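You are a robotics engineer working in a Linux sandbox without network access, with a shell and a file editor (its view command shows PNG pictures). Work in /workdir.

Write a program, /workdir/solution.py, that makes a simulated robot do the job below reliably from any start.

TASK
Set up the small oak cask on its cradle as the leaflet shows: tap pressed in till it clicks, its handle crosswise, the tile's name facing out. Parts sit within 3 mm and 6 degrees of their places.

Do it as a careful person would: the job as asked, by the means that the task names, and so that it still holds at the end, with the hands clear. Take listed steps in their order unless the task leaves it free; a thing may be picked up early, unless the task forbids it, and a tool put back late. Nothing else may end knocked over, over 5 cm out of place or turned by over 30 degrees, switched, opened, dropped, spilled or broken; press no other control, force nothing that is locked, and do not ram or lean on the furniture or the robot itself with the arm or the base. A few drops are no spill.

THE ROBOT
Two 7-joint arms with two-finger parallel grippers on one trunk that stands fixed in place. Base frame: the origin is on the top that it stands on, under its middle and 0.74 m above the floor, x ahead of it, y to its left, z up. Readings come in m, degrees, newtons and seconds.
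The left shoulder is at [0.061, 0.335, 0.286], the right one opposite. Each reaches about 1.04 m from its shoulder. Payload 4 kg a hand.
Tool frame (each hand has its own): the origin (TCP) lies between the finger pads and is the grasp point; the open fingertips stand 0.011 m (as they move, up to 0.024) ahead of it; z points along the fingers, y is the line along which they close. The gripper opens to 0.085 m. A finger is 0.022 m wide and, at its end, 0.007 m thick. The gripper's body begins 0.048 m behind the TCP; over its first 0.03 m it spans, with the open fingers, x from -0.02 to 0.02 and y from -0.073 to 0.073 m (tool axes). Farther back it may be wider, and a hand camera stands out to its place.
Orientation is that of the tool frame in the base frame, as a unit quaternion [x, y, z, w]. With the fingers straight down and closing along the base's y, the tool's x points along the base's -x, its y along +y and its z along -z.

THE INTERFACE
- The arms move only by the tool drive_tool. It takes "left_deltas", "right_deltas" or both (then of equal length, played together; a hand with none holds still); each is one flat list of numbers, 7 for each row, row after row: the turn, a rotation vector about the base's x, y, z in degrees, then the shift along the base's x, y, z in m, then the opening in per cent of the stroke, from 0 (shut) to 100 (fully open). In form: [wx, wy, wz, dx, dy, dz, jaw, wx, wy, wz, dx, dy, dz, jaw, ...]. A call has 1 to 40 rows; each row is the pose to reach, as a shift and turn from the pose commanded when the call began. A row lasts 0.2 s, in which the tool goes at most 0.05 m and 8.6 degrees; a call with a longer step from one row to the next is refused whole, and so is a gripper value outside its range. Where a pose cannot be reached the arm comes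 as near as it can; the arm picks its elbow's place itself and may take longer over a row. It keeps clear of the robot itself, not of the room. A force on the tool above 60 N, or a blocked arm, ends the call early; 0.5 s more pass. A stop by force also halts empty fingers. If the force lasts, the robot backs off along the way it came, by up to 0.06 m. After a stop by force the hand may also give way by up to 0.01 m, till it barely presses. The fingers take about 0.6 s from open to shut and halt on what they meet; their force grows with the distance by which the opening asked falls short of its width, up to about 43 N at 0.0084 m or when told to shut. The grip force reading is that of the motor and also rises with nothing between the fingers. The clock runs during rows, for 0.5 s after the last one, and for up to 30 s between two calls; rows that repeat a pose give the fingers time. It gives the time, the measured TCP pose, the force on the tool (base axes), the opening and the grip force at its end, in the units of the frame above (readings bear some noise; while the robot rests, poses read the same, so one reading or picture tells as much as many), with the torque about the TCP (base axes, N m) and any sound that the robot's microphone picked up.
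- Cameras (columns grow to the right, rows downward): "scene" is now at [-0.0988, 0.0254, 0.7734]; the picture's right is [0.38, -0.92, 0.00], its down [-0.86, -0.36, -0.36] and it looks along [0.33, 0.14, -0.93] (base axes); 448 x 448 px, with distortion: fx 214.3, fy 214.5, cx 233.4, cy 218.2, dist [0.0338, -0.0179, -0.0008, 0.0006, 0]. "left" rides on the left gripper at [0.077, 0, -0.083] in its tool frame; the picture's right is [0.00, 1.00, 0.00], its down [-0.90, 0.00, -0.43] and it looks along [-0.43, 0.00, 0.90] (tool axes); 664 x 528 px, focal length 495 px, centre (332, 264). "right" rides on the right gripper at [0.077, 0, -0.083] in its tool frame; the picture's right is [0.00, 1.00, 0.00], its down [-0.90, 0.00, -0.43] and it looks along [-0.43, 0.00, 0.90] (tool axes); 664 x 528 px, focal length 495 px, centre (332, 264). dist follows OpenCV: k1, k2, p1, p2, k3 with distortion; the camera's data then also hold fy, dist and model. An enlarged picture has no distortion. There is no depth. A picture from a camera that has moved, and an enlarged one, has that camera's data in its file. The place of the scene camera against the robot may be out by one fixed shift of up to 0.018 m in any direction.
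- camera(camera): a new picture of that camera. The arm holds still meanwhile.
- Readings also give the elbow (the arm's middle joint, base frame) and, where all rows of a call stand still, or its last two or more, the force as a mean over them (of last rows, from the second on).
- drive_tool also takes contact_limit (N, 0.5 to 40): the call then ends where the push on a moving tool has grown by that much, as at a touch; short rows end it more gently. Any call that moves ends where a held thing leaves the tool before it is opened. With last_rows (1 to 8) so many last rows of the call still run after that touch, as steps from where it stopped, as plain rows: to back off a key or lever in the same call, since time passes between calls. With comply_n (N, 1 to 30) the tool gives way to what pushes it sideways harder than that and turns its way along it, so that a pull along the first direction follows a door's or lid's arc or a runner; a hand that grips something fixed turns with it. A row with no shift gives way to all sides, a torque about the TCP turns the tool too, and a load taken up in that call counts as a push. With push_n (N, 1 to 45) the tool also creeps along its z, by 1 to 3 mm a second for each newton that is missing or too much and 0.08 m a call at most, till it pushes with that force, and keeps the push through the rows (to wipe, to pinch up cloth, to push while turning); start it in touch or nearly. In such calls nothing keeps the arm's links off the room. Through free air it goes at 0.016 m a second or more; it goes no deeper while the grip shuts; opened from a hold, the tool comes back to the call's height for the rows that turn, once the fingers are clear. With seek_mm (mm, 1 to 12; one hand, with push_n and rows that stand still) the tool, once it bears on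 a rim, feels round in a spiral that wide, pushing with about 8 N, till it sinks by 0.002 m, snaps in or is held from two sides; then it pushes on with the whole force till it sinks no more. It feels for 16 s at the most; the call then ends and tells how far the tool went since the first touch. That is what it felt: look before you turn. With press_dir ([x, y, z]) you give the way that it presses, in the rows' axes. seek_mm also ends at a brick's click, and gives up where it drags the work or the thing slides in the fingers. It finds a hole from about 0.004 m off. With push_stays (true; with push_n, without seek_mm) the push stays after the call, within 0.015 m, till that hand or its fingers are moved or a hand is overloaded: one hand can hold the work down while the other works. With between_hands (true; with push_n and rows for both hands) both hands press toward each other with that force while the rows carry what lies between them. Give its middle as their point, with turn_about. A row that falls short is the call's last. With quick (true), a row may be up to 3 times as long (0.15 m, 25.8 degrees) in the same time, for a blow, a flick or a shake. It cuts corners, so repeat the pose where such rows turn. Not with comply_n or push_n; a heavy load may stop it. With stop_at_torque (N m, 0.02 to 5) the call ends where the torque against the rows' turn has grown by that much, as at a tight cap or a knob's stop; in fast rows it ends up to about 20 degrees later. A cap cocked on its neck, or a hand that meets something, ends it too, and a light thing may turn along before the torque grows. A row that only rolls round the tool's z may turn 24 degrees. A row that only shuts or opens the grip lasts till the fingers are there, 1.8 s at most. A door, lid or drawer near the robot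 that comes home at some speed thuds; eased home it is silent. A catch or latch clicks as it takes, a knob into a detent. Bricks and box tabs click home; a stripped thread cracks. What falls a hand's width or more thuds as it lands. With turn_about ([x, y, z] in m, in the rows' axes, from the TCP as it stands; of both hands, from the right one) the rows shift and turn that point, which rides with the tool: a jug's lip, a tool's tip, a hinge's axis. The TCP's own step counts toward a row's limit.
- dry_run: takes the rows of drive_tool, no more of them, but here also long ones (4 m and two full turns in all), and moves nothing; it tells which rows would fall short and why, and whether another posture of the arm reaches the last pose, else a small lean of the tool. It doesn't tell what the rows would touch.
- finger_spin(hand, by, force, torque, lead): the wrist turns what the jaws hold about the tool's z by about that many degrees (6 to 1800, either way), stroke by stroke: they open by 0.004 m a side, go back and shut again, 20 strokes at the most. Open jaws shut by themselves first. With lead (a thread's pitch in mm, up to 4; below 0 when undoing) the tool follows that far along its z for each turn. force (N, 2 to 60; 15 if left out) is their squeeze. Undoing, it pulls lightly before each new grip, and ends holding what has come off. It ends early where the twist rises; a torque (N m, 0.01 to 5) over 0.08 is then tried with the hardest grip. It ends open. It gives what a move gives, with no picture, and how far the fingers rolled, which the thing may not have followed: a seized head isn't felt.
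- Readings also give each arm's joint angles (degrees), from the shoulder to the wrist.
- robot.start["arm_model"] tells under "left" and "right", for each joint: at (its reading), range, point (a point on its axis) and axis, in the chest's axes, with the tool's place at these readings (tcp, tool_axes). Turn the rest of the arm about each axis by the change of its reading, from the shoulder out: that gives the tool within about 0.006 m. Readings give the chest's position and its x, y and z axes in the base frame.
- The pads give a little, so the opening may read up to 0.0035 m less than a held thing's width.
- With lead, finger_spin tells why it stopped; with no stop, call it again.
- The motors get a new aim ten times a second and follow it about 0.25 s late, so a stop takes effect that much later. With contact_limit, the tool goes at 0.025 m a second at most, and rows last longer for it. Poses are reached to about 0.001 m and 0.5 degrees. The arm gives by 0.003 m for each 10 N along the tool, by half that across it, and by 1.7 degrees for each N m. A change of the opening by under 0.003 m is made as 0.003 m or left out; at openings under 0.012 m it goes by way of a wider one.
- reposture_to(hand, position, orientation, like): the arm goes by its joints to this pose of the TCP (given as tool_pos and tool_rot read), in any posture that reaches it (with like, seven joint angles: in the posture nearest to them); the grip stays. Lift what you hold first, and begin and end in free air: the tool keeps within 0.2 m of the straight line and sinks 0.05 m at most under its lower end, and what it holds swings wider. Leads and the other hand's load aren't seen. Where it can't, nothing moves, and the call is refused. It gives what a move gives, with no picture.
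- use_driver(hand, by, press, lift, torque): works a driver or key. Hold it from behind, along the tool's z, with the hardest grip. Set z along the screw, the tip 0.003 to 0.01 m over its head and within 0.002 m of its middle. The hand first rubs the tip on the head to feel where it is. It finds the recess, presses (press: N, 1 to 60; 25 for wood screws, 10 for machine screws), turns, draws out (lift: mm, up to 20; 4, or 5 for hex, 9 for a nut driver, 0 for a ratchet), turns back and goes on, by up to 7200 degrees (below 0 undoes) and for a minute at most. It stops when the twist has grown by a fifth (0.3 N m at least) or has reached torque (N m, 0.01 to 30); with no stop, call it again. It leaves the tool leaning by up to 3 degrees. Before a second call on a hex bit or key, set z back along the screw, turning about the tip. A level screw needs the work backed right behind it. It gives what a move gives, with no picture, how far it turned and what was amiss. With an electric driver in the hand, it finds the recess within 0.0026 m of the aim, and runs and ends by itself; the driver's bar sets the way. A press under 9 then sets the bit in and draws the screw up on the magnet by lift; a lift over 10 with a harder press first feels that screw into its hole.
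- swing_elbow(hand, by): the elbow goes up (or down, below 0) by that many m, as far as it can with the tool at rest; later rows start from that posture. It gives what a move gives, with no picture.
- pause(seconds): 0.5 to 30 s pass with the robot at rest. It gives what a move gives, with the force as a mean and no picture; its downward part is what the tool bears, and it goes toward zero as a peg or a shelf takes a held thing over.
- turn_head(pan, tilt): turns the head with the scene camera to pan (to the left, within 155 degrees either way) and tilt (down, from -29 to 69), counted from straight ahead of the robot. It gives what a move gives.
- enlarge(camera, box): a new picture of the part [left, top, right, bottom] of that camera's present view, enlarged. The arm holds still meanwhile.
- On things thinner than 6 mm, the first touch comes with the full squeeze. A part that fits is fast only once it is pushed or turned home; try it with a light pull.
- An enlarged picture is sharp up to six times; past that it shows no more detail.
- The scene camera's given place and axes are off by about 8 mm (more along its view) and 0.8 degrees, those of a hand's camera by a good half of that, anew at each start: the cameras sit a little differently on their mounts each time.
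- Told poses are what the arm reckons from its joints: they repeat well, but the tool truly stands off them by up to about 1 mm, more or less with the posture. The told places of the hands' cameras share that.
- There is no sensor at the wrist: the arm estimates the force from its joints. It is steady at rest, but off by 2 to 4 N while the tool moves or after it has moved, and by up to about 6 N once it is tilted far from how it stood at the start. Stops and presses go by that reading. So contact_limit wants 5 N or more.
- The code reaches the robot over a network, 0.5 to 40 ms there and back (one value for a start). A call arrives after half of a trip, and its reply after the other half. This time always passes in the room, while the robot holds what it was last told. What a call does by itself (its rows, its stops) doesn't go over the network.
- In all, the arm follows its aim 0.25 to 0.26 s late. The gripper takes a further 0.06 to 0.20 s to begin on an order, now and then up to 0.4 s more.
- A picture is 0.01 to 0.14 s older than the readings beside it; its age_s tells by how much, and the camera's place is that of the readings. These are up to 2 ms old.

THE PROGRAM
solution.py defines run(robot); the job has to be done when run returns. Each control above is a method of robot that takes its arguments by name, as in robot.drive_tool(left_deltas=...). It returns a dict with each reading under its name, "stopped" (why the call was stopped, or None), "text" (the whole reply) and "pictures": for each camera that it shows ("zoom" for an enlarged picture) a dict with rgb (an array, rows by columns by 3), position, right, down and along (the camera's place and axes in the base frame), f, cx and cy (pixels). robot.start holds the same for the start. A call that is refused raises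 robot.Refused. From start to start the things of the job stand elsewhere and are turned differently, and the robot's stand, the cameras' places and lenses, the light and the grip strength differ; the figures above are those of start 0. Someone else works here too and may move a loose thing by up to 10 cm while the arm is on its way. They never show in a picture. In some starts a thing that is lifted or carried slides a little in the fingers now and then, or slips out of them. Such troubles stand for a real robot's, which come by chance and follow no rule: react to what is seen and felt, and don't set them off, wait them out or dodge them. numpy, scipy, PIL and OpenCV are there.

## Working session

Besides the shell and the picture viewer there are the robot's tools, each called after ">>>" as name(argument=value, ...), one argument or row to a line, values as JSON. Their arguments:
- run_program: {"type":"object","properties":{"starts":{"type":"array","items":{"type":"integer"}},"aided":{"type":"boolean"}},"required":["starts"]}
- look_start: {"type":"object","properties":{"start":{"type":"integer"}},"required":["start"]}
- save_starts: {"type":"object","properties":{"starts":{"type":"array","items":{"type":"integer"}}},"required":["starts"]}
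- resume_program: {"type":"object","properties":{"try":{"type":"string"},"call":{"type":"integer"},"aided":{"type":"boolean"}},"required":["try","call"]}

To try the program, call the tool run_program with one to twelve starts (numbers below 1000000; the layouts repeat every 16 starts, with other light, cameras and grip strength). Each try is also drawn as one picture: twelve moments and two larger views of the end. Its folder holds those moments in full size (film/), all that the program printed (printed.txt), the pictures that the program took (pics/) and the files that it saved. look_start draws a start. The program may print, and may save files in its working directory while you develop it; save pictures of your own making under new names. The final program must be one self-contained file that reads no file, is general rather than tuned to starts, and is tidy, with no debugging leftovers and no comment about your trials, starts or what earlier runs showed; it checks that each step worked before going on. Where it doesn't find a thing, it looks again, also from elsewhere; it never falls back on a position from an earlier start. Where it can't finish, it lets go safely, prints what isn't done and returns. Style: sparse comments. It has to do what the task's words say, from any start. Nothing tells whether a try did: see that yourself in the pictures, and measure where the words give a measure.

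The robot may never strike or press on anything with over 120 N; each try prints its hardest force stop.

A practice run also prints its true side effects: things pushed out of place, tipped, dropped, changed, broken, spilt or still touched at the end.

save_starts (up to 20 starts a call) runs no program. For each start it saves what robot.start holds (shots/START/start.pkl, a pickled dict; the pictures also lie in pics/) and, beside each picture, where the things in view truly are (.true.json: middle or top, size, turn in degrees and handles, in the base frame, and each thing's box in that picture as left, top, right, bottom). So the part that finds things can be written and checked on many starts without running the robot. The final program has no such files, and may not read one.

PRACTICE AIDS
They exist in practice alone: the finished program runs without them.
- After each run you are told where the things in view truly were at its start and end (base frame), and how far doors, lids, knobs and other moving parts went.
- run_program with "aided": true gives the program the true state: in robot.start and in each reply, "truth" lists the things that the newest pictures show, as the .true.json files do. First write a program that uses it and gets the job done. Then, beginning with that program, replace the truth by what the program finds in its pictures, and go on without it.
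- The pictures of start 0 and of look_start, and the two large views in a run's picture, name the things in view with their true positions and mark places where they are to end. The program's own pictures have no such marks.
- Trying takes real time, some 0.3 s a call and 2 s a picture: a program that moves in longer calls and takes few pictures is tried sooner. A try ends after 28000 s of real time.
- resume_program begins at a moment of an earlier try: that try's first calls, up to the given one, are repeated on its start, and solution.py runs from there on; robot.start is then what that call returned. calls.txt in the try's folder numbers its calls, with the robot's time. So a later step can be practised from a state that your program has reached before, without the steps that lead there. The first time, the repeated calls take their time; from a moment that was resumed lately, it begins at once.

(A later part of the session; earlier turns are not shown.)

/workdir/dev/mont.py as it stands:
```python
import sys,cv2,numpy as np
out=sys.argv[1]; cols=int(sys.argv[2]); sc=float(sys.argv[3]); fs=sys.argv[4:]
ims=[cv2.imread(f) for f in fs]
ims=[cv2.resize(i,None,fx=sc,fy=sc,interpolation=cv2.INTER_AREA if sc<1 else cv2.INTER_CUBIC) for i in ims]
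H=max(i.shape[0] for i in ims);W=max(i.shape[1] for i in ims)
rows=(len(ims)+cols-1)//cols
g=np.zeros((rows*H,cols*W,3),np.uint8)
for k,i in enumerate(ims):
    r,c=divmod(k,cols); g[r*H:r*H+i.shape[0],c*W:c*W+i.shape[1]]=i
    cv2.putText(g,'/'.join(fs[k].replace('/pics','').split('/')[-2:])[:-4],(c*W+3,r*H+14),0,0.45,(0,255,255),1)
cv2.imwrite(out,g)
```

```bash
cd /workdir && cat src/40_arm.py src/45_hand.py src/50_bench.py; cat dev/hook.py
```

```text
# ---------------------------------------------------------------- arms

def hover(side, lean=0.0, at=(0, 0, 0)):
    """A downward tool pose with the camera toward azimuth side; lean tips the wrist toward the camera's side."""
    return shift(at) @ turn(EZ, side) @ turn(EY, lean) @ turn(EX, 180)


def gaze(target, distance, side, slant=0.0):
    """The tool pose whose camera looks at target from azimuth side, slant degrees off the vertical."""
    T = hover(side, slant - 25.5)
    camera = T @ CAMERA
    return shift(target - distance * camera[:3, 2] - camera[:3, 3]) @ T


def back(T, distance):
    return T @ shift(0, 0, -distance)


def above(T, height):
    return shift(0, 0, height) @ T


def euler(order, angles):
    return Rotation.from_euler(order, angles).as_matrix()


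class Arm:
    """An arm's joint angles in closed form, good to a few degrees."""
    SWIVELS = np.radians(np.arange(-90, 91, 10))

    def __init__(self, start, name):
        model = start['arm_model'][name]
        points = np.array(model['point']) @ start['chest axes'] + start['chest position']
        self.shoulder = np.r_[points[0, :2], points[1, 2]]
        self.upper, self.fore = np.linalg.norm(points[[3, 5]] - points[[1, 3]], axis=1)
        self.reach = np.linalg.norm(np.subtract(model['tcp'], model['point'][5]))
        self.low, self.high = np.array(model['range']).T
        self.inward = 0.18 if name == 'left' else 0.4
        up = np.sign(model['axis'][0][2])
        self.signs = np.array([up, 1, -up, 1, -up, 1, -up])

    def postures(self, T):
        """Joint angles for each swivel of the elbow and either wrist flip, and the degrees left to the nearest limit.

        An elbow that swings in toward the other arm counts as at a limit.
        """
        wrist = back(T, self.reach)[:3, 3] - self.shoulder
        span = np.clip(np.linalg.norm(wrist), 0.12, self.upper + self.fore - 1e-4)
        line = unit(wrist)
        along = (span ** 2 + self.upper ** 2 - self.fore ** 2) / (2 * span)
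        up = unit(EZ - line * line[2])
        round_ = np.outer(np.cos(self.SWIVELS), up) + np.outer(np.sin(self.SWIVELS), np.cross(line, up))
        elbow = along * line + np.sqrt(self.upper ** 2 - along ** 2) * round_
        q = np.zeros((len(elbow), 7))
        q[:, 0], q[:, 1] = np.arctan2(elbow[:, 1], elbow[:, 0]), np.arccos(elbow[:, 2] / self.upper)
        behind = elbow[:, :2] @ wrist[:2] < 0
        q[behind, 0] += np.pi
        q[behind, 1] *= -1
        fore = np.einsum('nji,nj->ni', euler('ZY', q[:, :2]), unit(span * line - elbow))
        q[:, 2], q[:, 3] = np.arctan2(fore[:, 1], fore[:, 0]), np.arccos(fore[:, 2])
        rest = (euler('ZY', q[:, :2]) @ euler('ZY', q[:, 2:4])).transpose(0, 2, 1) @ T[:3, :3] @ np.diag([-1, -1, 1])
        q[:, 4], q[:, 5] = np.arctan2(rest[:, 1, 2], rest[:, 0, 2]), np.arccos(np.clip(rest[:, 2, 2], -1, 1))
        q[:, 6] = np.arctan2(rest[:, 2, 1], -rest[:, 2, 0])
        flipped = q * [1, 1, 1, 1, 1, -1, 1] + np.pi * np.array([0, 0, 0, 0, 1, 0, 1])
        q = (np.degrees(np.vstack([q, flipped])) * self.signs + 180) % 360 - 180
        margin = np.minimum(q - self.low, self.high - q)
        margin[:, 3] = np.minimum(2 * margin[:, 3], q[:, 3] - 15)
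        aside = self.inward + np.sign(self.shoulder[1]) * elbow[:, 1]
        return q, np.minimum(margin.min(1), np.tile(3 + 500 * aside, 2))

    def follow(self, path):
        """The best posture to begin a chain of poses with, and its worth: below -50 where it cannot be followed."""
        q, margin = map(np.array, zip(*(self.postures(T) for T in path)))
        torn = (np.abs(np.diff(q, axis=0)) > 170).any((0, 2))
        least = margin.min(0) - 3
        worth = np.minimum(least, 15) - 100 * (torn | (least < 0))
        worth -= np.tile(np.abs(np.degrees(self.SWIVELS)), 2) / 4 + 0.02 * np.abs(q[0, :, 4])
        return q[0, worth.argmax()], worth.max()


def hull(width):
    """Points on a gripper's outside (tool frame), and how many times each one's distance from a thing counts."""
    def block(x, y, z):
        axes = [np.linspace(a, b, int(abs(b - a) / 11) + 2) for a, b in (x, y, z)]
        P = grid(*axes)
        return P[sum(np.isin(P[:, i], axes[i][[0, -1]]) for i in range(3)) > 0]

    def barrel(radius, z):
        a, h = grid(np.arange(24) * np.pi / 12, np.arange(*z, 15)).T
        return np.c_[radius * np.cos(a), radius * np.sin(a), h]

    half, tip = width / MM / 2, fingertip(width) / MM
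    pads = np.vstack([block((-9, 9), (s * half, s * (half + 6.6)), (tip - 37, tip - 1.5)) for s in (1, -1)])
    contour = np.array([(half + 12, tip - 24), (half + 31, tip - 47), (61 + 0.28 * half, -60), (61 + 0.16 * half, -85)])
    y, z = (np.interp(np.linspace(0, 3, 13), range(4), values) for values in contour.T)
    links = [np.c_[x * np.where(z < tip - 40, 14, 8), s * y, z] for x in (-1, 0, 1) for s in (1, -1)]
    body = np.vstack([*links, block((-20, 20), (-13 - half, 13 + half), (-78, tip - 52)),
                      block((-60, -30), (-20, 20), (-110, -70)), block((55, 95), (-22, 22), (-102, -60)),
                      block((30, 76), (-45, 45), (-170, -130)), barrel(40, (-150, -70)), barrel(48, (-370, -150))])
    return np.vstack([pads, body]) * MM, np.r_[np.full(len(pads), 3), np.ones(len(body))]


class Hand:
    """One arm with its gripper and camera."""
    CRUISE = 0.29

    def __init__(self, robot, name, readings):
        self.robot, self.name, self.readings = robot, name, readings
        self.arm = Arm(robot.start, name)
        self.mount = Body(None, np.eye(4), (4, 4, 4, 0.5, 0.5, 0.5))
        self.bias, self.tare, self.jaw = np.eye(4), np.zeros(3), 100
        readings[f'{name}_aim'] = self.read('tool_pos')

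    def call(self, control, **arguments):
        reply = getattr(self.robot, control)(**arguments)
        self.readings.update(reply)
        self.readings['sounds'] += [line for line in reply['text'].splitlines() if line.startswith('heard')]
        for name in ('left', 'right'):
            rows = arguments.get(f'{name}_deltas')
            if reply['stopped'] or name == arguments.get('hand') or rows and 'out of reach' in reply['text']:
                self.readings[f'{name}_aim'] = np.array(self.readings[f'{name}_tool_pos'])
            elif rows:
                self.readings[f'{name}_aim'] = self.readings[f'{name}_aim'] + rows[-4:-1]
        return reply

    def read(self, key):
        return np.array(self.readings[f'{self.name}_{key}'], float)

    @property
    def told(self):
        return pose(Rotation.from_quat(self.read('tool_rot')).as_matrix(), self.read('tool_pos'))

    @property
    def place(self):
        """The tool's told pose, corrected by the last picture."""
        return self.told @ self.bias

    @property
    def width(self):
        return float(self.read('grip_width'))

    @property
    def load(self):
        return self.read('ft_force') - self.tare

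    def zero(self):
        self.tare = self.read('ft_force')

    def deltas(self, rows, begin):
        turns = [Rotation.from_matrix(T[:3, :3] @ begin[:3, :3].T).as_rotvec(degrees=True) for T in rows]
        return [float(v) for w, T in zip(turns, rows) for v in (*w, *(T[:3, 3] - begin[:3, 3]), self.jaw)]

    def drive(self, rows, begin, **how):
        return self.call('drive_tool', **{f'{self.name}_deltas': self.deltas(rows, begin)}, **how)

    def reach(self, *way, step=0.035, swing=7.0, opening=None, **how):
        """Drives the tool straight from pose to pose; tells whether it got there."""
        if opening is not None:
            self.jaw = float(np.clip(opening / 0.085 * 100, 0, 100))
        lag = self.read('aim') - self.read('tool_pos')
        begin = shift(lag if np.linalg.norm(lag) > 0.002 else lag / 2) @ self.place
        rows = interpolate([begin, *way], step, swing)
        rows.append(rows[-1])
        for i in range(0, len(rows), 40):
            if self.drive(rows[i:i + 40], begin, **how)['stopped']:
                return False
            begin = rows[i:i + 40][-1]
        distance, degrees = apart(self.place, begin)
        return distance < 0.008 and degrees < 4

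    def move(self, *way, **how):
        if not self.reach(*way, **how):
            raise Trouble(f'the {self.name} hand was stopped on its way')

    def open(self, opening):
        self.jaw = float(np.clip(opening / 0.085 * 100, 0, 100))
        self.drive([np.eye(4)] * 3, np.eye(4))

    def overhead(self, T):
        """T raised to cruising height, and moved in or out where the arm would be stretched or cramped there."""
        top = above(T, max(0, self.CRUISE - T[2, 3]))
        wrist = back(top, self.arm.reach)[:3, 3] - self.arm.shoulder
        span = np.linalg.norm(wrist)
        return shift(1.2 * (np.clip(span, 0.25, 0.66) - span) * unit(wrist * [1, 1, 0])) @ top

    def travel(self, path):
        """Goes over everything to the first pose of path, in a posture that can follow the rest."""
        over = self.overhead(path[0])
        posture, _ = self.arm.follow([over, *path])
        if (climb := self.CRUISE - self.place[2, 3]) > 0.02:
            self.reach(above(self.place, 0.3 * climb), self.overhead(self.place))
        self.bias = np.eye(4)
        try:
            self.call('reposture_to', hand=self.name, position=over[:3, 3].tolist(), like=posture.tolist(),
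                      orientation=Rotation.from_matrix(over[:3, :3]).as_quat().tolist())
        except self.robot.Refused:
            self.move(over)
        if apart(self.place, path[0])[0] > 0.003:
            self.move(path[0])

    def look(self):
        return View(self.call('camera', camera=self.name)['pictures'][self.name], self)


def bear(loads):
    """Shifts the hands' aims together, so that each comes nearer to bearing its load (N, base axes)."""
    rows = {}
    for hand, load in loads.items():
        offset = np.clip((hand.load - load) * 0.5, -9, 9) * MM
        rows[f'{hand.name}_deltas'] = hand.deltas([shift(t * offset) for t in (0.3, 0.7, 1, 1)], np.eye(4))
    next(iter(loads)).call('drive_tool', **rows)


# ---------------------------------------------------------------- what is on the bench

STANDING = (3, 3, 0.05, 0.05, 0.05, 2)
SEATED = (0.7, 0.7, 0.4, 1.5, 1.5, 1.5)
LOOSE = (1.5, 1.5, 2, 3, 3, 3)
BLUE, BROWN, PALE = (-2, -0.35), (0.12, 1.2), (-0.7, 0.6)
UPRIGHT = np.eye(4)
UNSEEN = shift(0, 0, -1)
SEEN = 0.42


class Part(Body):
    """A thing of the job: it lies on the bench in one of its rest poses, sits in a seat of its parent, or is held."""

    def __init__(self, name, shape, warmth, rests=(UPRIGHT,), parent=None, seat=UNSEEN):
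        super().__init__(shape, seat, SEATED if parent else STANDING, parent)
        self.name, self.warmth, self.rests = name, warmth, rests

    @property
    def held(self):
        return isinstance(self.parent, Hand)

    def sit(self, parent, seat, sigma):
        now = inv(parent.place) @ self.place
        self.expect(parent, seat, sigma)
        self.T = now

    def come_loose(self):
        self.expect(None, self.place, LOOSE)

    def stand(self, T):
        """Takes T, put square on the bench, as its pose."""
        rest = min(self.rests, key=lambda rest: apart(pose(rest[:3, :3]), pose(T[:3, :3]))[1])
        self.expect(None, flat(T[0, 3], T[1, 3], yaw_of(T @ inv(rest))) @ rest, STANDING)


def fixtures(start):
    """The camera pole's foot and the arms' columns."""
    s = Shape(20)
    s.lathe([(47, 0), (47, 30), (38, 31), (38, 80)])
    s.box((-100, 75), (-30, 30), (78, 96), at=turn(EZ, start.get('head pan, tilt', [0])[0]))
    s.lathe([(30, 96), (22, 400)], at=shift(-0.02, 0, 0))
    for y in (0.33, -0.33):
        s.lathe([(48, 0), (48, 200), (62, 230), (62, 340)], at=shift(0.06, y, 0))
    return Body(s.finish(), np.eye(4))


class Bench:
    """The hands, the parts, and what the cameras have shown of them."""

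    def __init__(self, robot):
        self.readings = dict(robot.start, sounds=[])
        self.left, self.right = Hand(robot, 'left', self.readings), Hand(robot, 'right', self.readings)
        self.fixtures = fixtures(robot.start)
        self.cradle = Part('cradle', cradle_shape(), BROWN, turned(UPRIGHT, 5, 90))
        self.cask = Part('cask', cask_shape(), BROWN, turned(shift(0, 0, 0.074), 8, 176))
        self.cup = Part('cup', cup_shape(), (0.55, 2))
        self.tile_holder = Part('tile holder', holder_shape(150), BLUE, turned(UPRIGHT, 6, 180, 90))
        self.tap_holder = Part('tap holder', holder_shape(210), BLUE, turned(UPRIGHT, 5, 180, 90))
        self.tile = Part('tile', tile_shape(), PALE, parent=self.tile_holder, seat=shift(-0.03, 0, 0.014))
        self.peg = Part('vent peg', peg_shape(), BROWN, parent=self.tile_holder, seat=shift(0.045, 0, 0.013))
        self.tap = Part('tap', tap_shape(), PALE, parent=self.tap_holder,
                        seat=flat(-0.0345, 0, 180, 0.0365) @ turn(EY, 2))
        self.handle = Part('handle', handle_shape(), BROWN, parent=self.tap_holder, seat=shift(0.02, 0, 0.01))
        self.bung = Part('bung', bung_shape(), PALE, parent=self.tap_holder, seat=shift(0.075, 0, 0.014))
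        self.parts = [self.cradle, self.cask, self.cup, self.tile_holder, self.tap_holder,
                      self.tile, self.tap, self.handle, self.bung, self.peg]

    def clearance(self, points, without=(), weights=1):
        """The least distance of these points from the bench and what is on it, up to 0.03 m."""
        room = np.minimum(points[:, 2], 0.03)
        for body in (self.fixtures, *self.parts):
            local = carry(inv(body.place), points)
            near = ((local > body.shape.low - 0.03) & (local < body.shape.high + 0.03)).all(1)
            if body not in without and near.any():
                room[near] = np.minimum(room[near], -body.shape.depth(local[near]) * MM)
        return (room * weights).min()

    def room_for(self, tool, width, without=()):
        points, weights = hull(width)
        return self.clearance(carry(tool, points), without, weights)

    def room_along(self, way, width, without=()):
        return min(self.room_for(T, width, without) for T in interpolate(way, 0.012, 6))

    def in_sight(self, tool, point, without=()):
        eye = (tool @ CAMERA)[:3, 3]
        return not any(part.shape.hides(*carry(inv(part.place), [eye]), carry(inv(part.place), [point]))[0]
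                       for part in self.parts if part not in without)

    def study(self, view, *wanted):
        """Fits these parts, and what they sit on, to a picture; gives each one's agreement with it."""
        parts = list(dict.fromkeys(link for part in wanted for link in part.chain))
        shown = []
        for part in parts:
            before = part.T
            if part is part.chain[0]:
                part.prior = before
            follow = follow_slide if part.parent is view.hand else follow_sag if part.held else lock_on
            if follow(view, part, self.parts) > 0.4:
                shown.append(part)
            else:
                part.T = before
        fit([(view, part) for part in shown], [*parts, view.slack], self.parts, (3, 2, 2))
        view.hand.bias = inv(view.hand.told) @ view.tool
        return {part: agreement(view, part, self.parts) for part in parts}

    def see(self, hand, *wanted, on=None):
        """Takes a picture in which these parts have to show about where they are expected, and what they go on."""
        scores = self.study(hand.look(), *filter(None, (on, *wanted)))
        if on and max(scores[link] for link in on.chain) < SEEN:
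            raise Missing(on)
        for part in wanted:
            if scores[part] < SEEN:
                raise Missing(part)

    def discover(self, view, part, centre, radius):
        score, T = search(view, part, part.rests, centre, radius)
        if score > 0.68:
            part.stand(T)
        return score > 0.68

    def survey(self, hand, wanted, viewpoints):
        """Finds each wanted part about the middle of its area, and with the same pictures the camera's mount."""
        views, missing = [], dict(wanted)
        for viewpoint in viewpoints:
            hand.travel([gaze(*viewpoint)])
            views.append(hand.look())
            if len(views) == 1:
                seat_camera(views[0])
            missing = {part: area for part, area in missing.items() if not self.discover(views[-1], part, *area)}
            if not missing and len(views) > 2:
                break
        else:
            raise Trouble(f'found no {" or ".join(part.name for part in missing)}')
        pairs = [(view, part) for view in views for part in wanted]
        fit(pairs, [*wanted, *(view.slack for view in views)], self.parts, (8, 5))
        pairs = [pair for pair in pairs if agreement(*pair, self.parts) > 0.5] + [(view, view.fingers) for view in views]
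        fit(pairs, [hand.mount, *wanted, *(view.slack for view in views)], self.parts, (4, 3, 2, 2))
        for part in wanted:
            self.face_round(part, views)

    def face_round(self, holder, views):
        """Turns a holder end for end where the parts in it then agree better with the pictures."""
        def score(T):
            holder.stand(T)
            return sum(agreement(view, part, self.parts) for view in views for part in self.parts if part.parent is holder)

        holder.stand(max((holder.T, holder.T @ turn(EZ, 180)), key=score))

    def viewpoints(self, hand, target, distance, sides, slants):
        """Those poses looking at target that the arm can take in free air."""
        poses = [gaze(target, distance, side, slant) for slant in slants for side in sides]
        return [T for T in poses if hand.arm.follow([T])[1] > -5 and self.room_for(T, 0.085) > 0.025]


import pickle
np.set_printoptions(precision=2,suppress=True,linewidth=200)
TRUTH={}
_call=Hand.call
_n=[0]
def vec(T):
    v=untwist(T); return np.r_[v[:3]*1e3,np.degrees(v[3:])]
_log=open('log.txt','w')
_print=print
def log(*a):
    _print(*a,file=_log,flush=True)
def print(*a,**k):
    log('PRINT',*a); _print(*a)
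def _logged(self,control,**a):
    try: r=_call(self,control,**a)
    except self.robot.Refused as e:
        log('REFUSED',control,self.name,e); raise
    for t in r.get('truth') or []: TRUTH[t['name']]=t
    _n[0]+=1
    if control in('camera','enlarge'):
        p=dict(next(iter(r['pictures'].values()))); p.update(hand=self.name,width=self.width,told=self.told,truth=dict(TRUTH),joints=self.read('joint angles'))
        p['rgb']=cv2.imencode('.png',p['rgb'])[1]
        pickle.dump(p,open(f'p{_n[0]:03d}.pkl','wb'))
    else:
        extra=[l for l in r['text'].split('\n') if not l.startswith(('time','left_','right_','chest','head pan','left joints','right joints','stopped'))]
        both=len([k for k in a if 'deltas' in k])>1
        log(f'  {_n[0]}',control[:5],self.name[0],np.round(self.told[:3,3]*1e3,1),*([np.round(np.array(r['right_tool_pos'])*1e3,1)] if both else []),'F',r['left_ft_force'],r['right_ft_force'],'w',round(self.width*1e3,1),'g',r.get(self.name+'_finger_force'),'J',np.round(self.read('joint angles')).astype(int),('STOP '+r['stopped'][:150]) if r['stopped'] else '',' | '.join(extra)[:300])
    return r
Hand.call=_logged
def _state(j):
    return {p.name:dict(T=p.T,prior=p.prior,sigma=p.sigma,parent=p.parent and p.parent.name) for p in j.parts}
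_study=Bench.study
def _seen(self,v,*w):
    old={p:p.place for p in self.parts}; before=_state(self); bias=v.hand.bias
    s=_study(self,v,*w)
    log(f'{_n[0]} see',v.hand.name[0],'slack',vec(v.slack.T))
    for p,a in s.items():
        log(f'      {p.name} {a:.2f} moved',vec(inv(old[p])@p.place),('inhand '+str(vec(p.T)[:3])) if isinstance(p.parent,Hand) else ('seat '+str(vec(inv(p.prior)@p.T))) if p.parent else '')
    im=v.rgb[...,::-1].copy()
    for b in s:
        P,uv,n=v.outline(b,self.parts)
        if len(uv)==0: continue
        off,cl=v.edges_near(uv,n,3)
        for q,o,c in zip(uv,off,cl):
            cv2.circle(im,tuple(np.round(q*16).astype(int)),14,(0,255,0) if abs(o)<0.7 and c>0.1 else (0,255,255) if abs(o)<1.3 and c>.1 else (0,0,255),-1,cv2.LINE_AA,4)
    cv2.imwrite(f'v{_n[0]:03d}.jpg',im)
    pickle.dump(dict(mount=v.hand.mount.T,slack=v.slack.T,before=before,after=_state(self),wanted=[p.name for p in w],told={h.name:(h.told,h.bias) for h in (self.left,self.right)}),open(f's{_n[0]:03d}.pkl','wb'))
    return s
Bench.study=_seen
def _wrap(name):
    f=getattr(Job,name)
    def g(self,*a,**k):
        what=a[0] if a else None
        tag=getattr(getattr(what,'part',what),'name','')
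        log('==',name,tag,_n[0])
        if name in('fit_part','seat_cask','centre_cask','set_in','recover'): checkpoint(self,f'{_n[0]:03d}')
        try: r=f(self,*a,**k)
        except Trouble as e:
            log('!! TROUBLE in',name,e); raise
        if name=='plan':
            h=what.grip.hold; log('   plan: side',yaw_of(r[1]).round(),yaw_of(r[5]).round(),'lean',angle(h[:3,2],-EZ).round(),'roll',np.degrees(np.arcsin(h[2,1])).round())
        if name=='plan_cask': log('   slew',round(angle(r[0][:3,2],EY)))
        return r
    setattr(Job,name,g)
for _name in ('plan','plan_cask','take','set_in','press_home','fit_part','take_cask','seat_cask','hold_down','centre_cask','inspect','find_again','recover','read_tile','carry_cask','check_all','put_back'):
    if hasattr(Job,_name): _wrap(_name)

def checkpoint(j,tag):
    st=dict(n=_n[0],readings={k:v for k,v in j.readings.items() if k not in('pictures',)},parts=_state(j),held=j.held_down,
      extra={p.name:(f.source,f.clicks,f.force) for p,f in j.fittings.items()},fittings={p.name:(f.seat,f.grip and vars(f.grip)) for p,f in j.fittings.items()},
      hands={h.name:dict(mount=h.mount.T,bias=h.bias,tare=h.tare,jaw=h.jaw) for h in (j.left,j.right)})
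    pickle.dump(st,open(f'c{tag}.pkl','wb'))
def restore(robot,path=None):
    if path is None:
        import glob
        def near(f):
            r=pickle.load(open(f,'rb'))['readings']
            return sum(np.abs(np.subtract(r[k],robot.start[k])).sum() for k in ('left_joint angles','right_joint angles'))+abs(r['time']-robot.start['time'])/10
        path=min(sorted(glob.glob('/workdir/runs/0[2-9]*/c[0-9]*.pkl')),key=near); print('restoring',path[14:],round(near(path),1))
    st=pickle.load(open(path,'rb'))
    class R:
        def __getattr__(s,k): return getattr(robot,k)
    r=R(); r.start={**st['readings'],**robot.start}
    j=Job(r); _n[0]=st['n']; by={p.name:p for p in (*j.parts,j.left,j.right)}; j.held_down=st['held']
    for p in j.parts:
        d=st['parts'][p.name]
        for k in('T','prior','sigma'): setattr(p,k,d[k])
        p.parent=d['parent'] and by[d['parent']]
    for p,f in j.fittings.items():
        f.seat,g=st['fittings'][p.name]; f.grip=g and Grip(**g)
        if 'extra' in st: f.source,f.clicks,f.force=st['extra'][p.name]
    for h in (j.left,j.right):
        d=st['hands'][h.name]; h.mount.T=d['mount']; h.bias=d['bias']; h.tare=d['tare']; h.jaw=d['jaw']
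        if h.name+'_aim' in st['readings']: j.readings[h.name+'_aim']=st['readings'][h.name+'_aim']
    return j
```

```bash
cd /workdir && cat dev/lg.py; python3 dev/lg.py 036_start131 120 221 | cut -c1-210
```

```text
import sys,re
run=sys.argv[1]; a=int(sys.argv[2]) if len(sys.argv)>2 else 0; b=int(sys.argv[3]) if len(sys.argv)>3 else 9999
flags=sys.argv[4] if len(sys.argv)>4 else ''
n=0
for l in open(f'runs/{run}/log.txt'):
    m=re.match(r'\s*(\d+) (drive|repos|see|pause)',l)
    if m: n=int(m.group(1))
    if not a<=n<=b: continue
    if 'J' not in flags: l=re.sub(r'J \[[^]]*\]','',l)
    if 'c' not in flags and re.match(r'\s+(cradle|t\w+ holder) ',l): continue
    l=re.sub(r'(?<=\d)\.(?=[ \]])','',l); l=re.sub(r'\[ +','[',l); l=re.sub(r' +',' ',l).replace(', ',' ')
    l=re.sub(r'(\d\.\d)\d(?=[ \]])',lambda m:m.group(0) if l[m.end():].startswith(' moved') else m.group(1),l)
    if 's' not in flags: l=re.sub(r' slack.*','',l)
    print(l.rstrip()[:200])
 120 drive l [334.7 340 290.3] F [0.1 -1.4 -2.0] [0.7 -3.0 39.8] w 44.4 g 0.1
 121 repos l [193.6 510.3 289.8] F [0.7 -1.7 -1.0] [0.7 -2.8 39.8] w 44.4 g 0.1
 122 drive l [194.3 510.1 102.2] F [0.7 -1.9 1.3] [0.5 -2.6 39.5] w 44.4 g 0.1
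123 see l
 handle 0.98 moved [-1.0 0.1 0.2 -0.1 0.0 -0.1] seat [0.2 -0.0 0.3 -0.1 0.0 0.1]
 124 drive l [194.5 505.2 88.3] F [1.6 -2.0 1.2] [0.6 -2.7 39.6] w 58.4 g 0.1
 125 drive l [195.3 496.1 54.1] F [-0.3 -0.7 0.7] [0.6 -2.8 39.6] w 58.4 g 0.0
126 see l
 handle 0.98 moved [0.1 -0.1 0.2 0.0 0.0 -0.0] seat [0.0 -0.0 0.5 -0.1 0.0 0.1]
 127 drive l [195.3 496.3 53.7] F [-0.5 -1.3 -0.2] [0.8 -2.6 39.7] w 37.6 g 55.1
 128 drive l [195.4 496.9 79 ] F [-1.3 -2.1 -2.3] [0.6 -2.5 39.5] w 37.6 g 55.5
== hold_down 128
== set_in handle 128
 129 drive l [336.4 291 176.9] F [-0.5 0.0 0.8] [0.7 -2.3 39.5] w 37.6 g 55.1
130 see l
 cask 0.67 moved [-0.1 0.1 -0.1 0.0 0.0 -0.0] seat [-0.0 0.2 0.0 0.0 0.2 0.0]
 tap 0.79 moved [0.3 0.0 -0.2 -0.1 -1.1 -0.1] seat [0.2 0.2 -0.1 -0.5 -1.1 -0.3]
 handle 0.80 moved [0.1 0.0 0.1 -0.0 0.0 -0.0] inhand [6.1 -0.1 42.9 ]
 131 drive l [336.6 292 152.4] F [0.5 -0.8 0.0] [0.8 -2.2 39.5] w 37.6 g 54.9
132 see l
 cask 0.75 moved [-0.0 0.1 0.0 0.0 -0.1 0.0] seat [-0.0 0.7 0.0 0.1 0.1 0.0]
 tap 0.80 moved [-0.5 -0.2 0.5 0.5 -0.3 0.4] seat [-0.0 0.0 0.1 -0.1 -1.5 0.0]
 handle 0.78 moved [0.1 0.0 -0.1 -0.0 -0.2 0.1] inhand [6.2 -0.1 42.9]
 133 drive l [335.9 293.4 148.9] F [0.4 -0.7 0.1] [0.7 -2.1 39.4] w 37.6 g 54.9
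 134 drive l [336 292.6 140 ] F [-0.7 -0.3 0.9] [0.7 -2.0 39.3] w 37.6 g 55.0
 135 drive l [336 292.5 129.5] F [-1.7 -1.3 3.9] [0.8 -2.1 39.4] w 37.6 g 55.5
 136 drive l [336 292.3 128.5] F [-0.6 -2.0 0.8] [0.6 -2.0 39.3] w 51.2 g 0.0
 137 drive l [335.7 304 166.9] F [-0.7 -1.2 -0.2] [0.7 -1.9 39.4] w 51.2 g 0.1
138 see l
 cask 0.83 moved [0.1 0.0 -0.0 0.0 -0.0 0.0] seat [-0.1 0.7 0.0 0.1 0.0 0.0]
 tap 0.71 moved [0.4 0.2 -0 -0.2 1.9 -0.1] seat [0.4 0.2 0.2 -0.4 0.3 -0.1]
 handle 0.97 moved [0.1 0.2 0.1 0.6 -1.6 -0.7] seat [0.0 -0.1 0.7 0.0 0.5 -0.4]
== hold_down 138
== press_home handle 138
 139 drive l [336.8 291.7 190.2] F [-0.3 -1.7 0.0] [0.9 -1.8 39.3] w 0.0 g 44.3
 140 drive l [336.3 284.9 161 ] F [-1.9 -0.1 0.1] [1.0 -1.7 39.3] w 0.0 g 44.4
 141 drive l [337.3 284.9 155.6] F [-2.2 -0.5 2.4] [0.8 -1.7 39.2] w 0.0 g 44.8
 142 drive l [337.4 284.8 155.4] [334.3 136.5 184.7] F [-3.3 0.0 13.5] [-0.1 -2.0 42.3] w 0.0 g 44.4
 143 drive l [337.2 284.8 155.3] [334.3 136.4 184.8] F [-2.4 -0.6 16.3] [-0.3 0.2 41.9] w 0.0 g 45.0
 144 drive l [335.4 284.7 157.4] [334.3 136.4 184.8] F [-1.2 -1.7 -0.9] [-0.3 0.0 42.0] w 0.0 g 44.4
 145 drive l [337 292.2 190.6] F [0.2 -0.8 -1.3] [-0.2 0.0 42.0] w 0.0 g 43.8
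 146 drive l [336.9 292.2 190.5] F [0.0 -1.7 -0.6] [-0.3 0.0 42.1] w 58.4 g 0.1
147 see l
 cask 0.88 moved [0.0 0.7 0.1 -0.2 0.2 0.0] seat [0.0 0.5 0.1 -0.0 0.2 0.1 ]
 tap 0.79 moved [-1.1 -0.0 -0.5 -0.3 -0.6 0.0] seat [-0.1 0.2 -0.0 -0.6 -0.1 -0.1]
 handle 0.92 moved [0.4 -0.2 -0.3 -0.5 -0.2 0.5 ] seat [-0.5 -0.4 0.9 -0.8 -0.4 0 ]
== centre_cask 147
== inspect cask 147
 148 drive r [334.3 134.7 184.5] F [0.0 -1.6 -0.6] [-0.6 -0.2 30.9] w 68.0 g 29.1
 149 drive r [334.2 132.5 185.5] F [0.0 -1.7 -0.6] [1.4 0.9 17.9] w 66.4 g 22.0
 150 drive r [334.2 129.1 186.1] F [0.0 -1.6 -0.6] [-0.9 -0.4 0.6] w 64.0 g 0.5 STOP stopped in row 4 (right hand): the held thing left the tool; the commanded pose is now the measured one
 151 drive r [334.2 129.6 289.4] F [0.0 -1.6 -0.6] [-0.1 0.3 -0.4] w 64.0 g 0.0
 152 repos r [400.1 -250.3 300.2] F [0.0 -1.6 -0.6] [0.3 0.1 -0.4] w 64.0 g 0.0
 153 drive l [336.9 292.2 190.3] F [0.0 -1.6 -0.6] [0.4 0.1 -0.3] w 85.3 g 0.1
 154 drive l [337 292.6 290.5] F [0.3 -1.7 -1.5] [0.4 0.2 -0.3] w 85.3 g 0.0
 155 repos l [457 221.7 290.2] F [-0.6 -1.2 -2.0] [0.3 0.1 -0.3] w 85.3 g 0.0
156 see l
 cask 0.99 moved [-0.1 -0.6 -0.3 0.1 0.5 0.0] seat [0.1 0.5 -0.1 0.0 0.8 -0.0]
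== fit_part bung 156
== take bung 156
== plan bung 156
 plan: side 65.0 60.0 lean 15.0 roll 0.0
 157 repos l [197.8 563 290.4] F [-0.1 -1.2 -0.5] [0.3 0.1 -0.1] w 85.3 g 0.2
 158 drive l [198.6 562.5 103.8] F [-0.7 -0.5 -1.6] [0.3 0.1 -0.2] w 85.3 g 0.0
159 see l
 bung 0.88 moved [-0.2 0.4 0.0 0.0 0.0 0.0] seat [-0.0 0.0 0.0 0.0 0.0 -0 ]
 160 drive l [196.7 559 88.9] F [0.5 -0.9 0.9] [0.3 0.1 -0.3] w 47.2 g 0.0
 161 drive l [193.2 550.6 55.6] F [0.5 -2.0 2.7] [0.3 0.2 -0.4] w 47.2 g 0.0
162 see l
 bung 0.83 moved [-0.6 0.4 -0.1 -0.0 0.1 0.0] seat [-0.2 0.1 -0.0 0.0 0.2 0 ]
 163 drive l [193.2 550.8 55.8] F [0.5 -2.0 2.9] [0.4 0.0 -0.4] w 28.8 g 54.8
 164 drive l [194.1 550.6 80.9] F [-1.0 -1.8 -1.2] [0.3 0.2 -0.4] w 28.8 g 54.6
== set_in bung 164
 165 drive l [340.8 175.6 251.9] F [-0.5 -1.9 1.4] [0.3 0.2 -0.4] w 28.8 g 54.8
166 see l
 cask 0.88 moved [-0.2 0.2 0.0 0.0 -0.4 0.1] seat [0.0 0.9 -0.1 0.1 0.4 0.0]
 bung 0.84 moved [1.1 -0.7 -0.0 -0.3 -0.3 0.0] inhand [5.4 0.1 41.4]
 167 drive l [340 175.1 228.6] F [-0.5 -1.6 0.7] [0.4 0.1 -0.4] w 28.8 g 54.4
168 see l
 cask 0.84 moved [0.4 -0.2 0.0 -0.0 0.0 0.0] seat [0.1 0.8 -0.0 0.1 0.4 0.0]
 bung 0.84 moved [0.4 -0.5 0.4 -0.0 -0.3 -0.0] inhand [5.9 0.1 40.9]
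 169 drive l [339.5 174.5 223.4] F [-0.4 -1.1 0.0] [0.4 0.0 -0.4] w 28.8 g 54.7
 170 drive l [339.6 174.8 215.6] F [-1.3 0.1 5.5] [0.2 0.0 -0.5] w 28.8 g 54.7
 171 drive l [339.7 174.4 209.1] F [-2.9 0.6 16.2] [0.4 0.1 -0.5] w 28.8 g 54.6
 172 drive l [339.5 174.4 209.1] F [-0.7 -1.5 1.2] [0.3 0.1 -0.5] w 40.4 g 0.0
 173 drive l [346.1 183.3 247.4] F [-0.5 -1.7 0.0] [0.2 0.1 -0.5] w 40.4 g 0.0
174 see l
 cask 0.86 moved [0.0 0.1 -0.0 0.0 -0 -0.1] seat [0.1 0.6 -0.1 0.1 0.4 -0.0]
 bung 0.87 moved [-0.6 1 -0.6 0.2 0.3 0.2] seat [-0.8 0.4 2.9 0.3 0.3 0 ]
== press_home bung 174
 175 drive l [340.4 176 260.7] F [0.8 -0.9 -0.7] [0.3 0.1 -0.4] w 0.0 g 40.2
 176 drive l [336.7 168.8 232.7] F [0.2 -0.6 0.6] [0.3 0.1 -0.4] w 0.0 g 40.9
 177 drive l [336.7 169.1 227.7] F [-0.8 -0.6 6.8] [0.4 0.1 -0.5] w 0.0 g 44.2
 178 drive l [337.1 169.5 227.3] F [0.1 -0.8 10.3] [0.3 0.1 -0.4] w 0.0 g 44.9
 179 drive l [337.5 170 226.4] F [-0.3 1.9 16.4] [0.3 0.0 -0.5] w 0.0 g 45.0
 180 drive l [337.8 171.3 224.9] F [0.3 1.3 20.2] [0.3 0.1 -0.3] w 0.0 g 45.1
 181 drive l [337.9 171.2 224.4] F [-2.5 -0.2 30.6] [0.4 0.1 -0.4] w 0.0 g 44.7
 182 drive l [337.4 171.5 224.4] F [3.3 -2.1 7.4] [0.4 0.1 -0.3] w 0.0 g 45.2
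 183 drive l [335.2 170.9 225.6] F [1.2 -1.0 -0.8] [0.3 0.1 -0.4] w 0.0 g 40.3
 184 drive l [341.2 176 261.1] F [-0.6 -1.1 -1.8] [0.4 0.1 -0.4] w 0.0 g 40.4
 185 drive l [341.1 176.1 261 ] F [-0.6 -1.2 -1.8] [0.3 0.2 -0.4] w 47.2 g 0.0
186 see l
 cask 0.92 moved [-0.2 0.0 0.0 -0.0 0.2 0.1] seat [0.0 0.7 -0.0 0.1 0.7 -0.0]
 bung 0.87 moved [-0.0 0.4 -2.0 2.5 5.2 0.1] seat [-1.0 0.9 0.8 2.5 5.5 -0 ]
!! TROUBLE in fit_part the bung does not sit right
PRINT Trying again: the bung does not sit right.
== recover 186
 187 drive l [341.7 175.4 290.2] F [0.9 -1.8 -1.5] [0.4 0.1 -0.3] w 47.2 g 0.1
 188 repos l [359.6 640.2 300.2] F [1.3 -2.2 1.4] [0.2 0.1 -0.5] w 47.2 g 0.0
== fit_part bung 188
== take bung 188
== plan bung 188
 plan: side 90.0 90.0 lean 0.0 roll 0.0
 189 repos l [339.9 178.2 290.4] F [0.9 -0.5 -0.2] [0.3 0.1 -0.3] w 47.2 g 0.2
 190 drive l [340.2 178.2 256.4] F [-0.7 -0.3 -0.5] [0.4 0.1 -0.4] w 47.2 g 0.1
191 see l
 bung 0.94 moved [-0.4 0.1 -0.6 0.3 0.4 -0 ]
 192 drive l [340.4 175.9 241.3] F [-0.3 -0.3 -0.3] [0.3 0.2 -0.4] w 47.2 g 0.0
 193 drive l [337.5 172.4 207.3] F [-0.9 -1.0 1.6] [0.3 0.2 -0.5] w 47.2 g 0.0
194 see l
 bung 0.91 moved [-0.3 -0.0 -0.3 0 -0.0 0 ]
 195 drive l [337.7 172.4 207.5] F [-0.8 -1.4 1.8] [0.3 0.3 -0.5] w 26.8 g 54.4
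 196 drive l [338.4 172.5 232 ] F [-0.1 -1.1 -6.8] [0.3 0.1 -0.4] w 26.8 g 54.4
== set_in bung 196
 197 drive l [337.1 169.9 253.3] F [0.6 -1.3 -5.2] [0.4 0.3 -0.4] w 26.8 g 54.7
198 see l
 cask 0.08 moved [-0.0 -0.7 0.0 -0.1 -0.7 0.0] seat [0 0 0 0 0 0]
 bung 0.66 moved [-0.6 0.3 -0.2 0.1 0.1 -0.0] inhand [-0.3 -0.1 43.1]
!! TROUBLE in set_in the cask is not where it was expected
!! TROUBLE in fit_part the cask is not where it was expected
PRINT Trying again: the cask is not where it was expected.
== recover 198
 199 drive l [337.2 169.5 290.9] F [0.6 -0.7 -8.1] [0.3 0.2 -0.4] w 26.8 g 54.6
 200 repos l [360 640.3 299.6] F [0.1 -2.2 -5.8] [0.3 0.2 -0.4] w 26.8 g 54.8
== find_again cask 200
 201 repos r [301.6 169.7 311.5] F [0.2 -2.4 -5.7] [1.0 -0.1 -1.8] w 64.0 g 0.0
202 see r
202 see r
 cask 0.18 moved [0 -0.0 0 0 -0 0 ] seat [0 0 0 0 0 0]
202 see r
 cask 0.20 moved [-0 -0.0 0 0 -0 0 ] seat [0 0 0 0 0 0]
 203 repos r [323.9 138.2 311.8] F [0.2 -2.4 -5.8] [-0.9 0.5 -0.5] w 64.0 g 0.1
204 see r
204 see r
 cask 0.18 moved [-0 0.0 0 0 -0 -0 ] seat [0 0 0 0 0 0]
204 see r
 cask 0.17 moved [-0 0.0 0 0 -0 0 ] seat [0 0 0 0 0 0]
 205 repos r [398.8 151.4 304.6] F [0.1 -2.4 -5.8] [-2.5 0.7 0.1] w 64.0 g 0.1
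 206 drive r [410.3 170.5 304.4] F [0.2 -2.3 -5.8] [0.2 -0.4 -2.5] w 64.0 g 0.1
207 see r
207 see r
 cask 0.14 moved [-0.0 -0.0 0 -0 -0 -0 ] seat [0 0 0 0 0 0]
207 see r
 cask 0.14 moved [-0 0.0 0 -0 -0 0 ] seat [0 0 0 0 0 0]
 208 repos r [340.5 201.2 304.6] F [0.2 -2.4 -5.8] [-0.5 -0.9 -1.3] w 64.0 g 0.0
 209 drive r [360.1 239.5 304.7] F [0.1 -2.4 -5.8] [-1.2 0.6 -1.0] w 64.0 g 0.1
210 see r
210 see r
 cask 0.12 moved [-0.0 0.0 0 -0 -0 -0 ] seat [0 0 0 0 0 0]
210 see r
 cask 0.11 moved [-0.0 0.0 0 -0 -0 -0 ] seat [0 0 0 0 0 0]
 211 repos r [361.2 98.4 304.7] F [0.2 -2.4 -5.8] [-0.1 1.6 -2.2] w 64.0 g 0.1
212 see r
212 see r
 cask 0.19 moved [-0 -0.1 -0 -0 -0 0 ] seat [0 0 0 0 0 0]
212 see r
 cask 0.18 moved [-0.0 0 0 -0 -0 -0.0] seat [0 0 0 0 0 0]
!! TROUBLE in find_again lost the cask
!! TROUBLE in recover lost the cask
PRINT Gave up since lost the cask. Not done: the bung the vent peg the last check.
 213 repos r [400 -249.6 299.7] F [0.1 -2.3 -5.8] [-0.2 0.1 -0.3] w 64.0 g 0.2
== put_back bung 213
 214 repos l [337.3 172.4 290.1] F [1.0 -0.7 -7.6] [-0.3 0.1 0.0] w 26.8 g 54.7
 215 drive l [337.5 173.8 247 ] F [-0.5 -1.1 -5.7] [-0.2 0.1 -0.2] w 26.8 g 54.6
216 see l
 bung 0.69 moved [0.1 0.1 -1.0 -0.1 0.3 0.0] inhand [-0.6 -0.0 43.2]
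 217 drive l [338.2 172.5 209.2] F [0.3 -2.6 -0.5] [-0.3 0.2 -0.1] w 26.8 g 54.8
 218 drive l [338.1 172.4 208.2] F [-0.3 -1.9 1.8] [-0.3 0.1 -0.1] w 40.8 g 0.1
 219 drive l [340.8 176.4 248.1] F [0.0 -2.0 -1.7] [-0.2 0.1 -0.1] w 40.8 g 0.0
 220 drive l [340.8 176.8 291.3] F [0.1 -2.5 -2.0] [-0.2 0.1 -0.1] w 40.8 g 0.0
 221 repos l [360.2 640.3 300 ] F [1.2 -1.9 0.0] [-0.2 0.2 -0.1] w 40.8 g 0.0
```

```bash
cd /workdir && python3 dev/mont.py dev/m.png 3 0.8 runs/036_start131/v174.jpg runs/036_start131/v186.jpg runs/036_start131/v191.jpg runs/036_start131/v194.jpg runs/036_start131/v198.jpg runs/036_start131/v216.jpg; ls runs/036_start131 | head -30; cat runs/036_start131/printed.txt
```

```text
c018.pkl
c027.pkl
c037.pkl
c046.pkl
c055.pkl
c076.pkl
c095.pkl
c119.pkl
c128.pkl
c147.pkl
c156.pkl
c164.pkl
c186.pkl
c188.pkl
c196.pkl
c198.pkl
calls.txt
film
film.png
log.txt
p002.pkl
p004.pkl
p007.pkl
p011.pkl
p013.pkl
p015.pkl
p018.pkl
p022.pkl
p025.pkl
p029.pkl
Trying again: the bung does not sit right.
Trying again: the cask is not where it was expected.
Gave up, since lost the cask. Not done: the bung, the vent peg, the last check.
```

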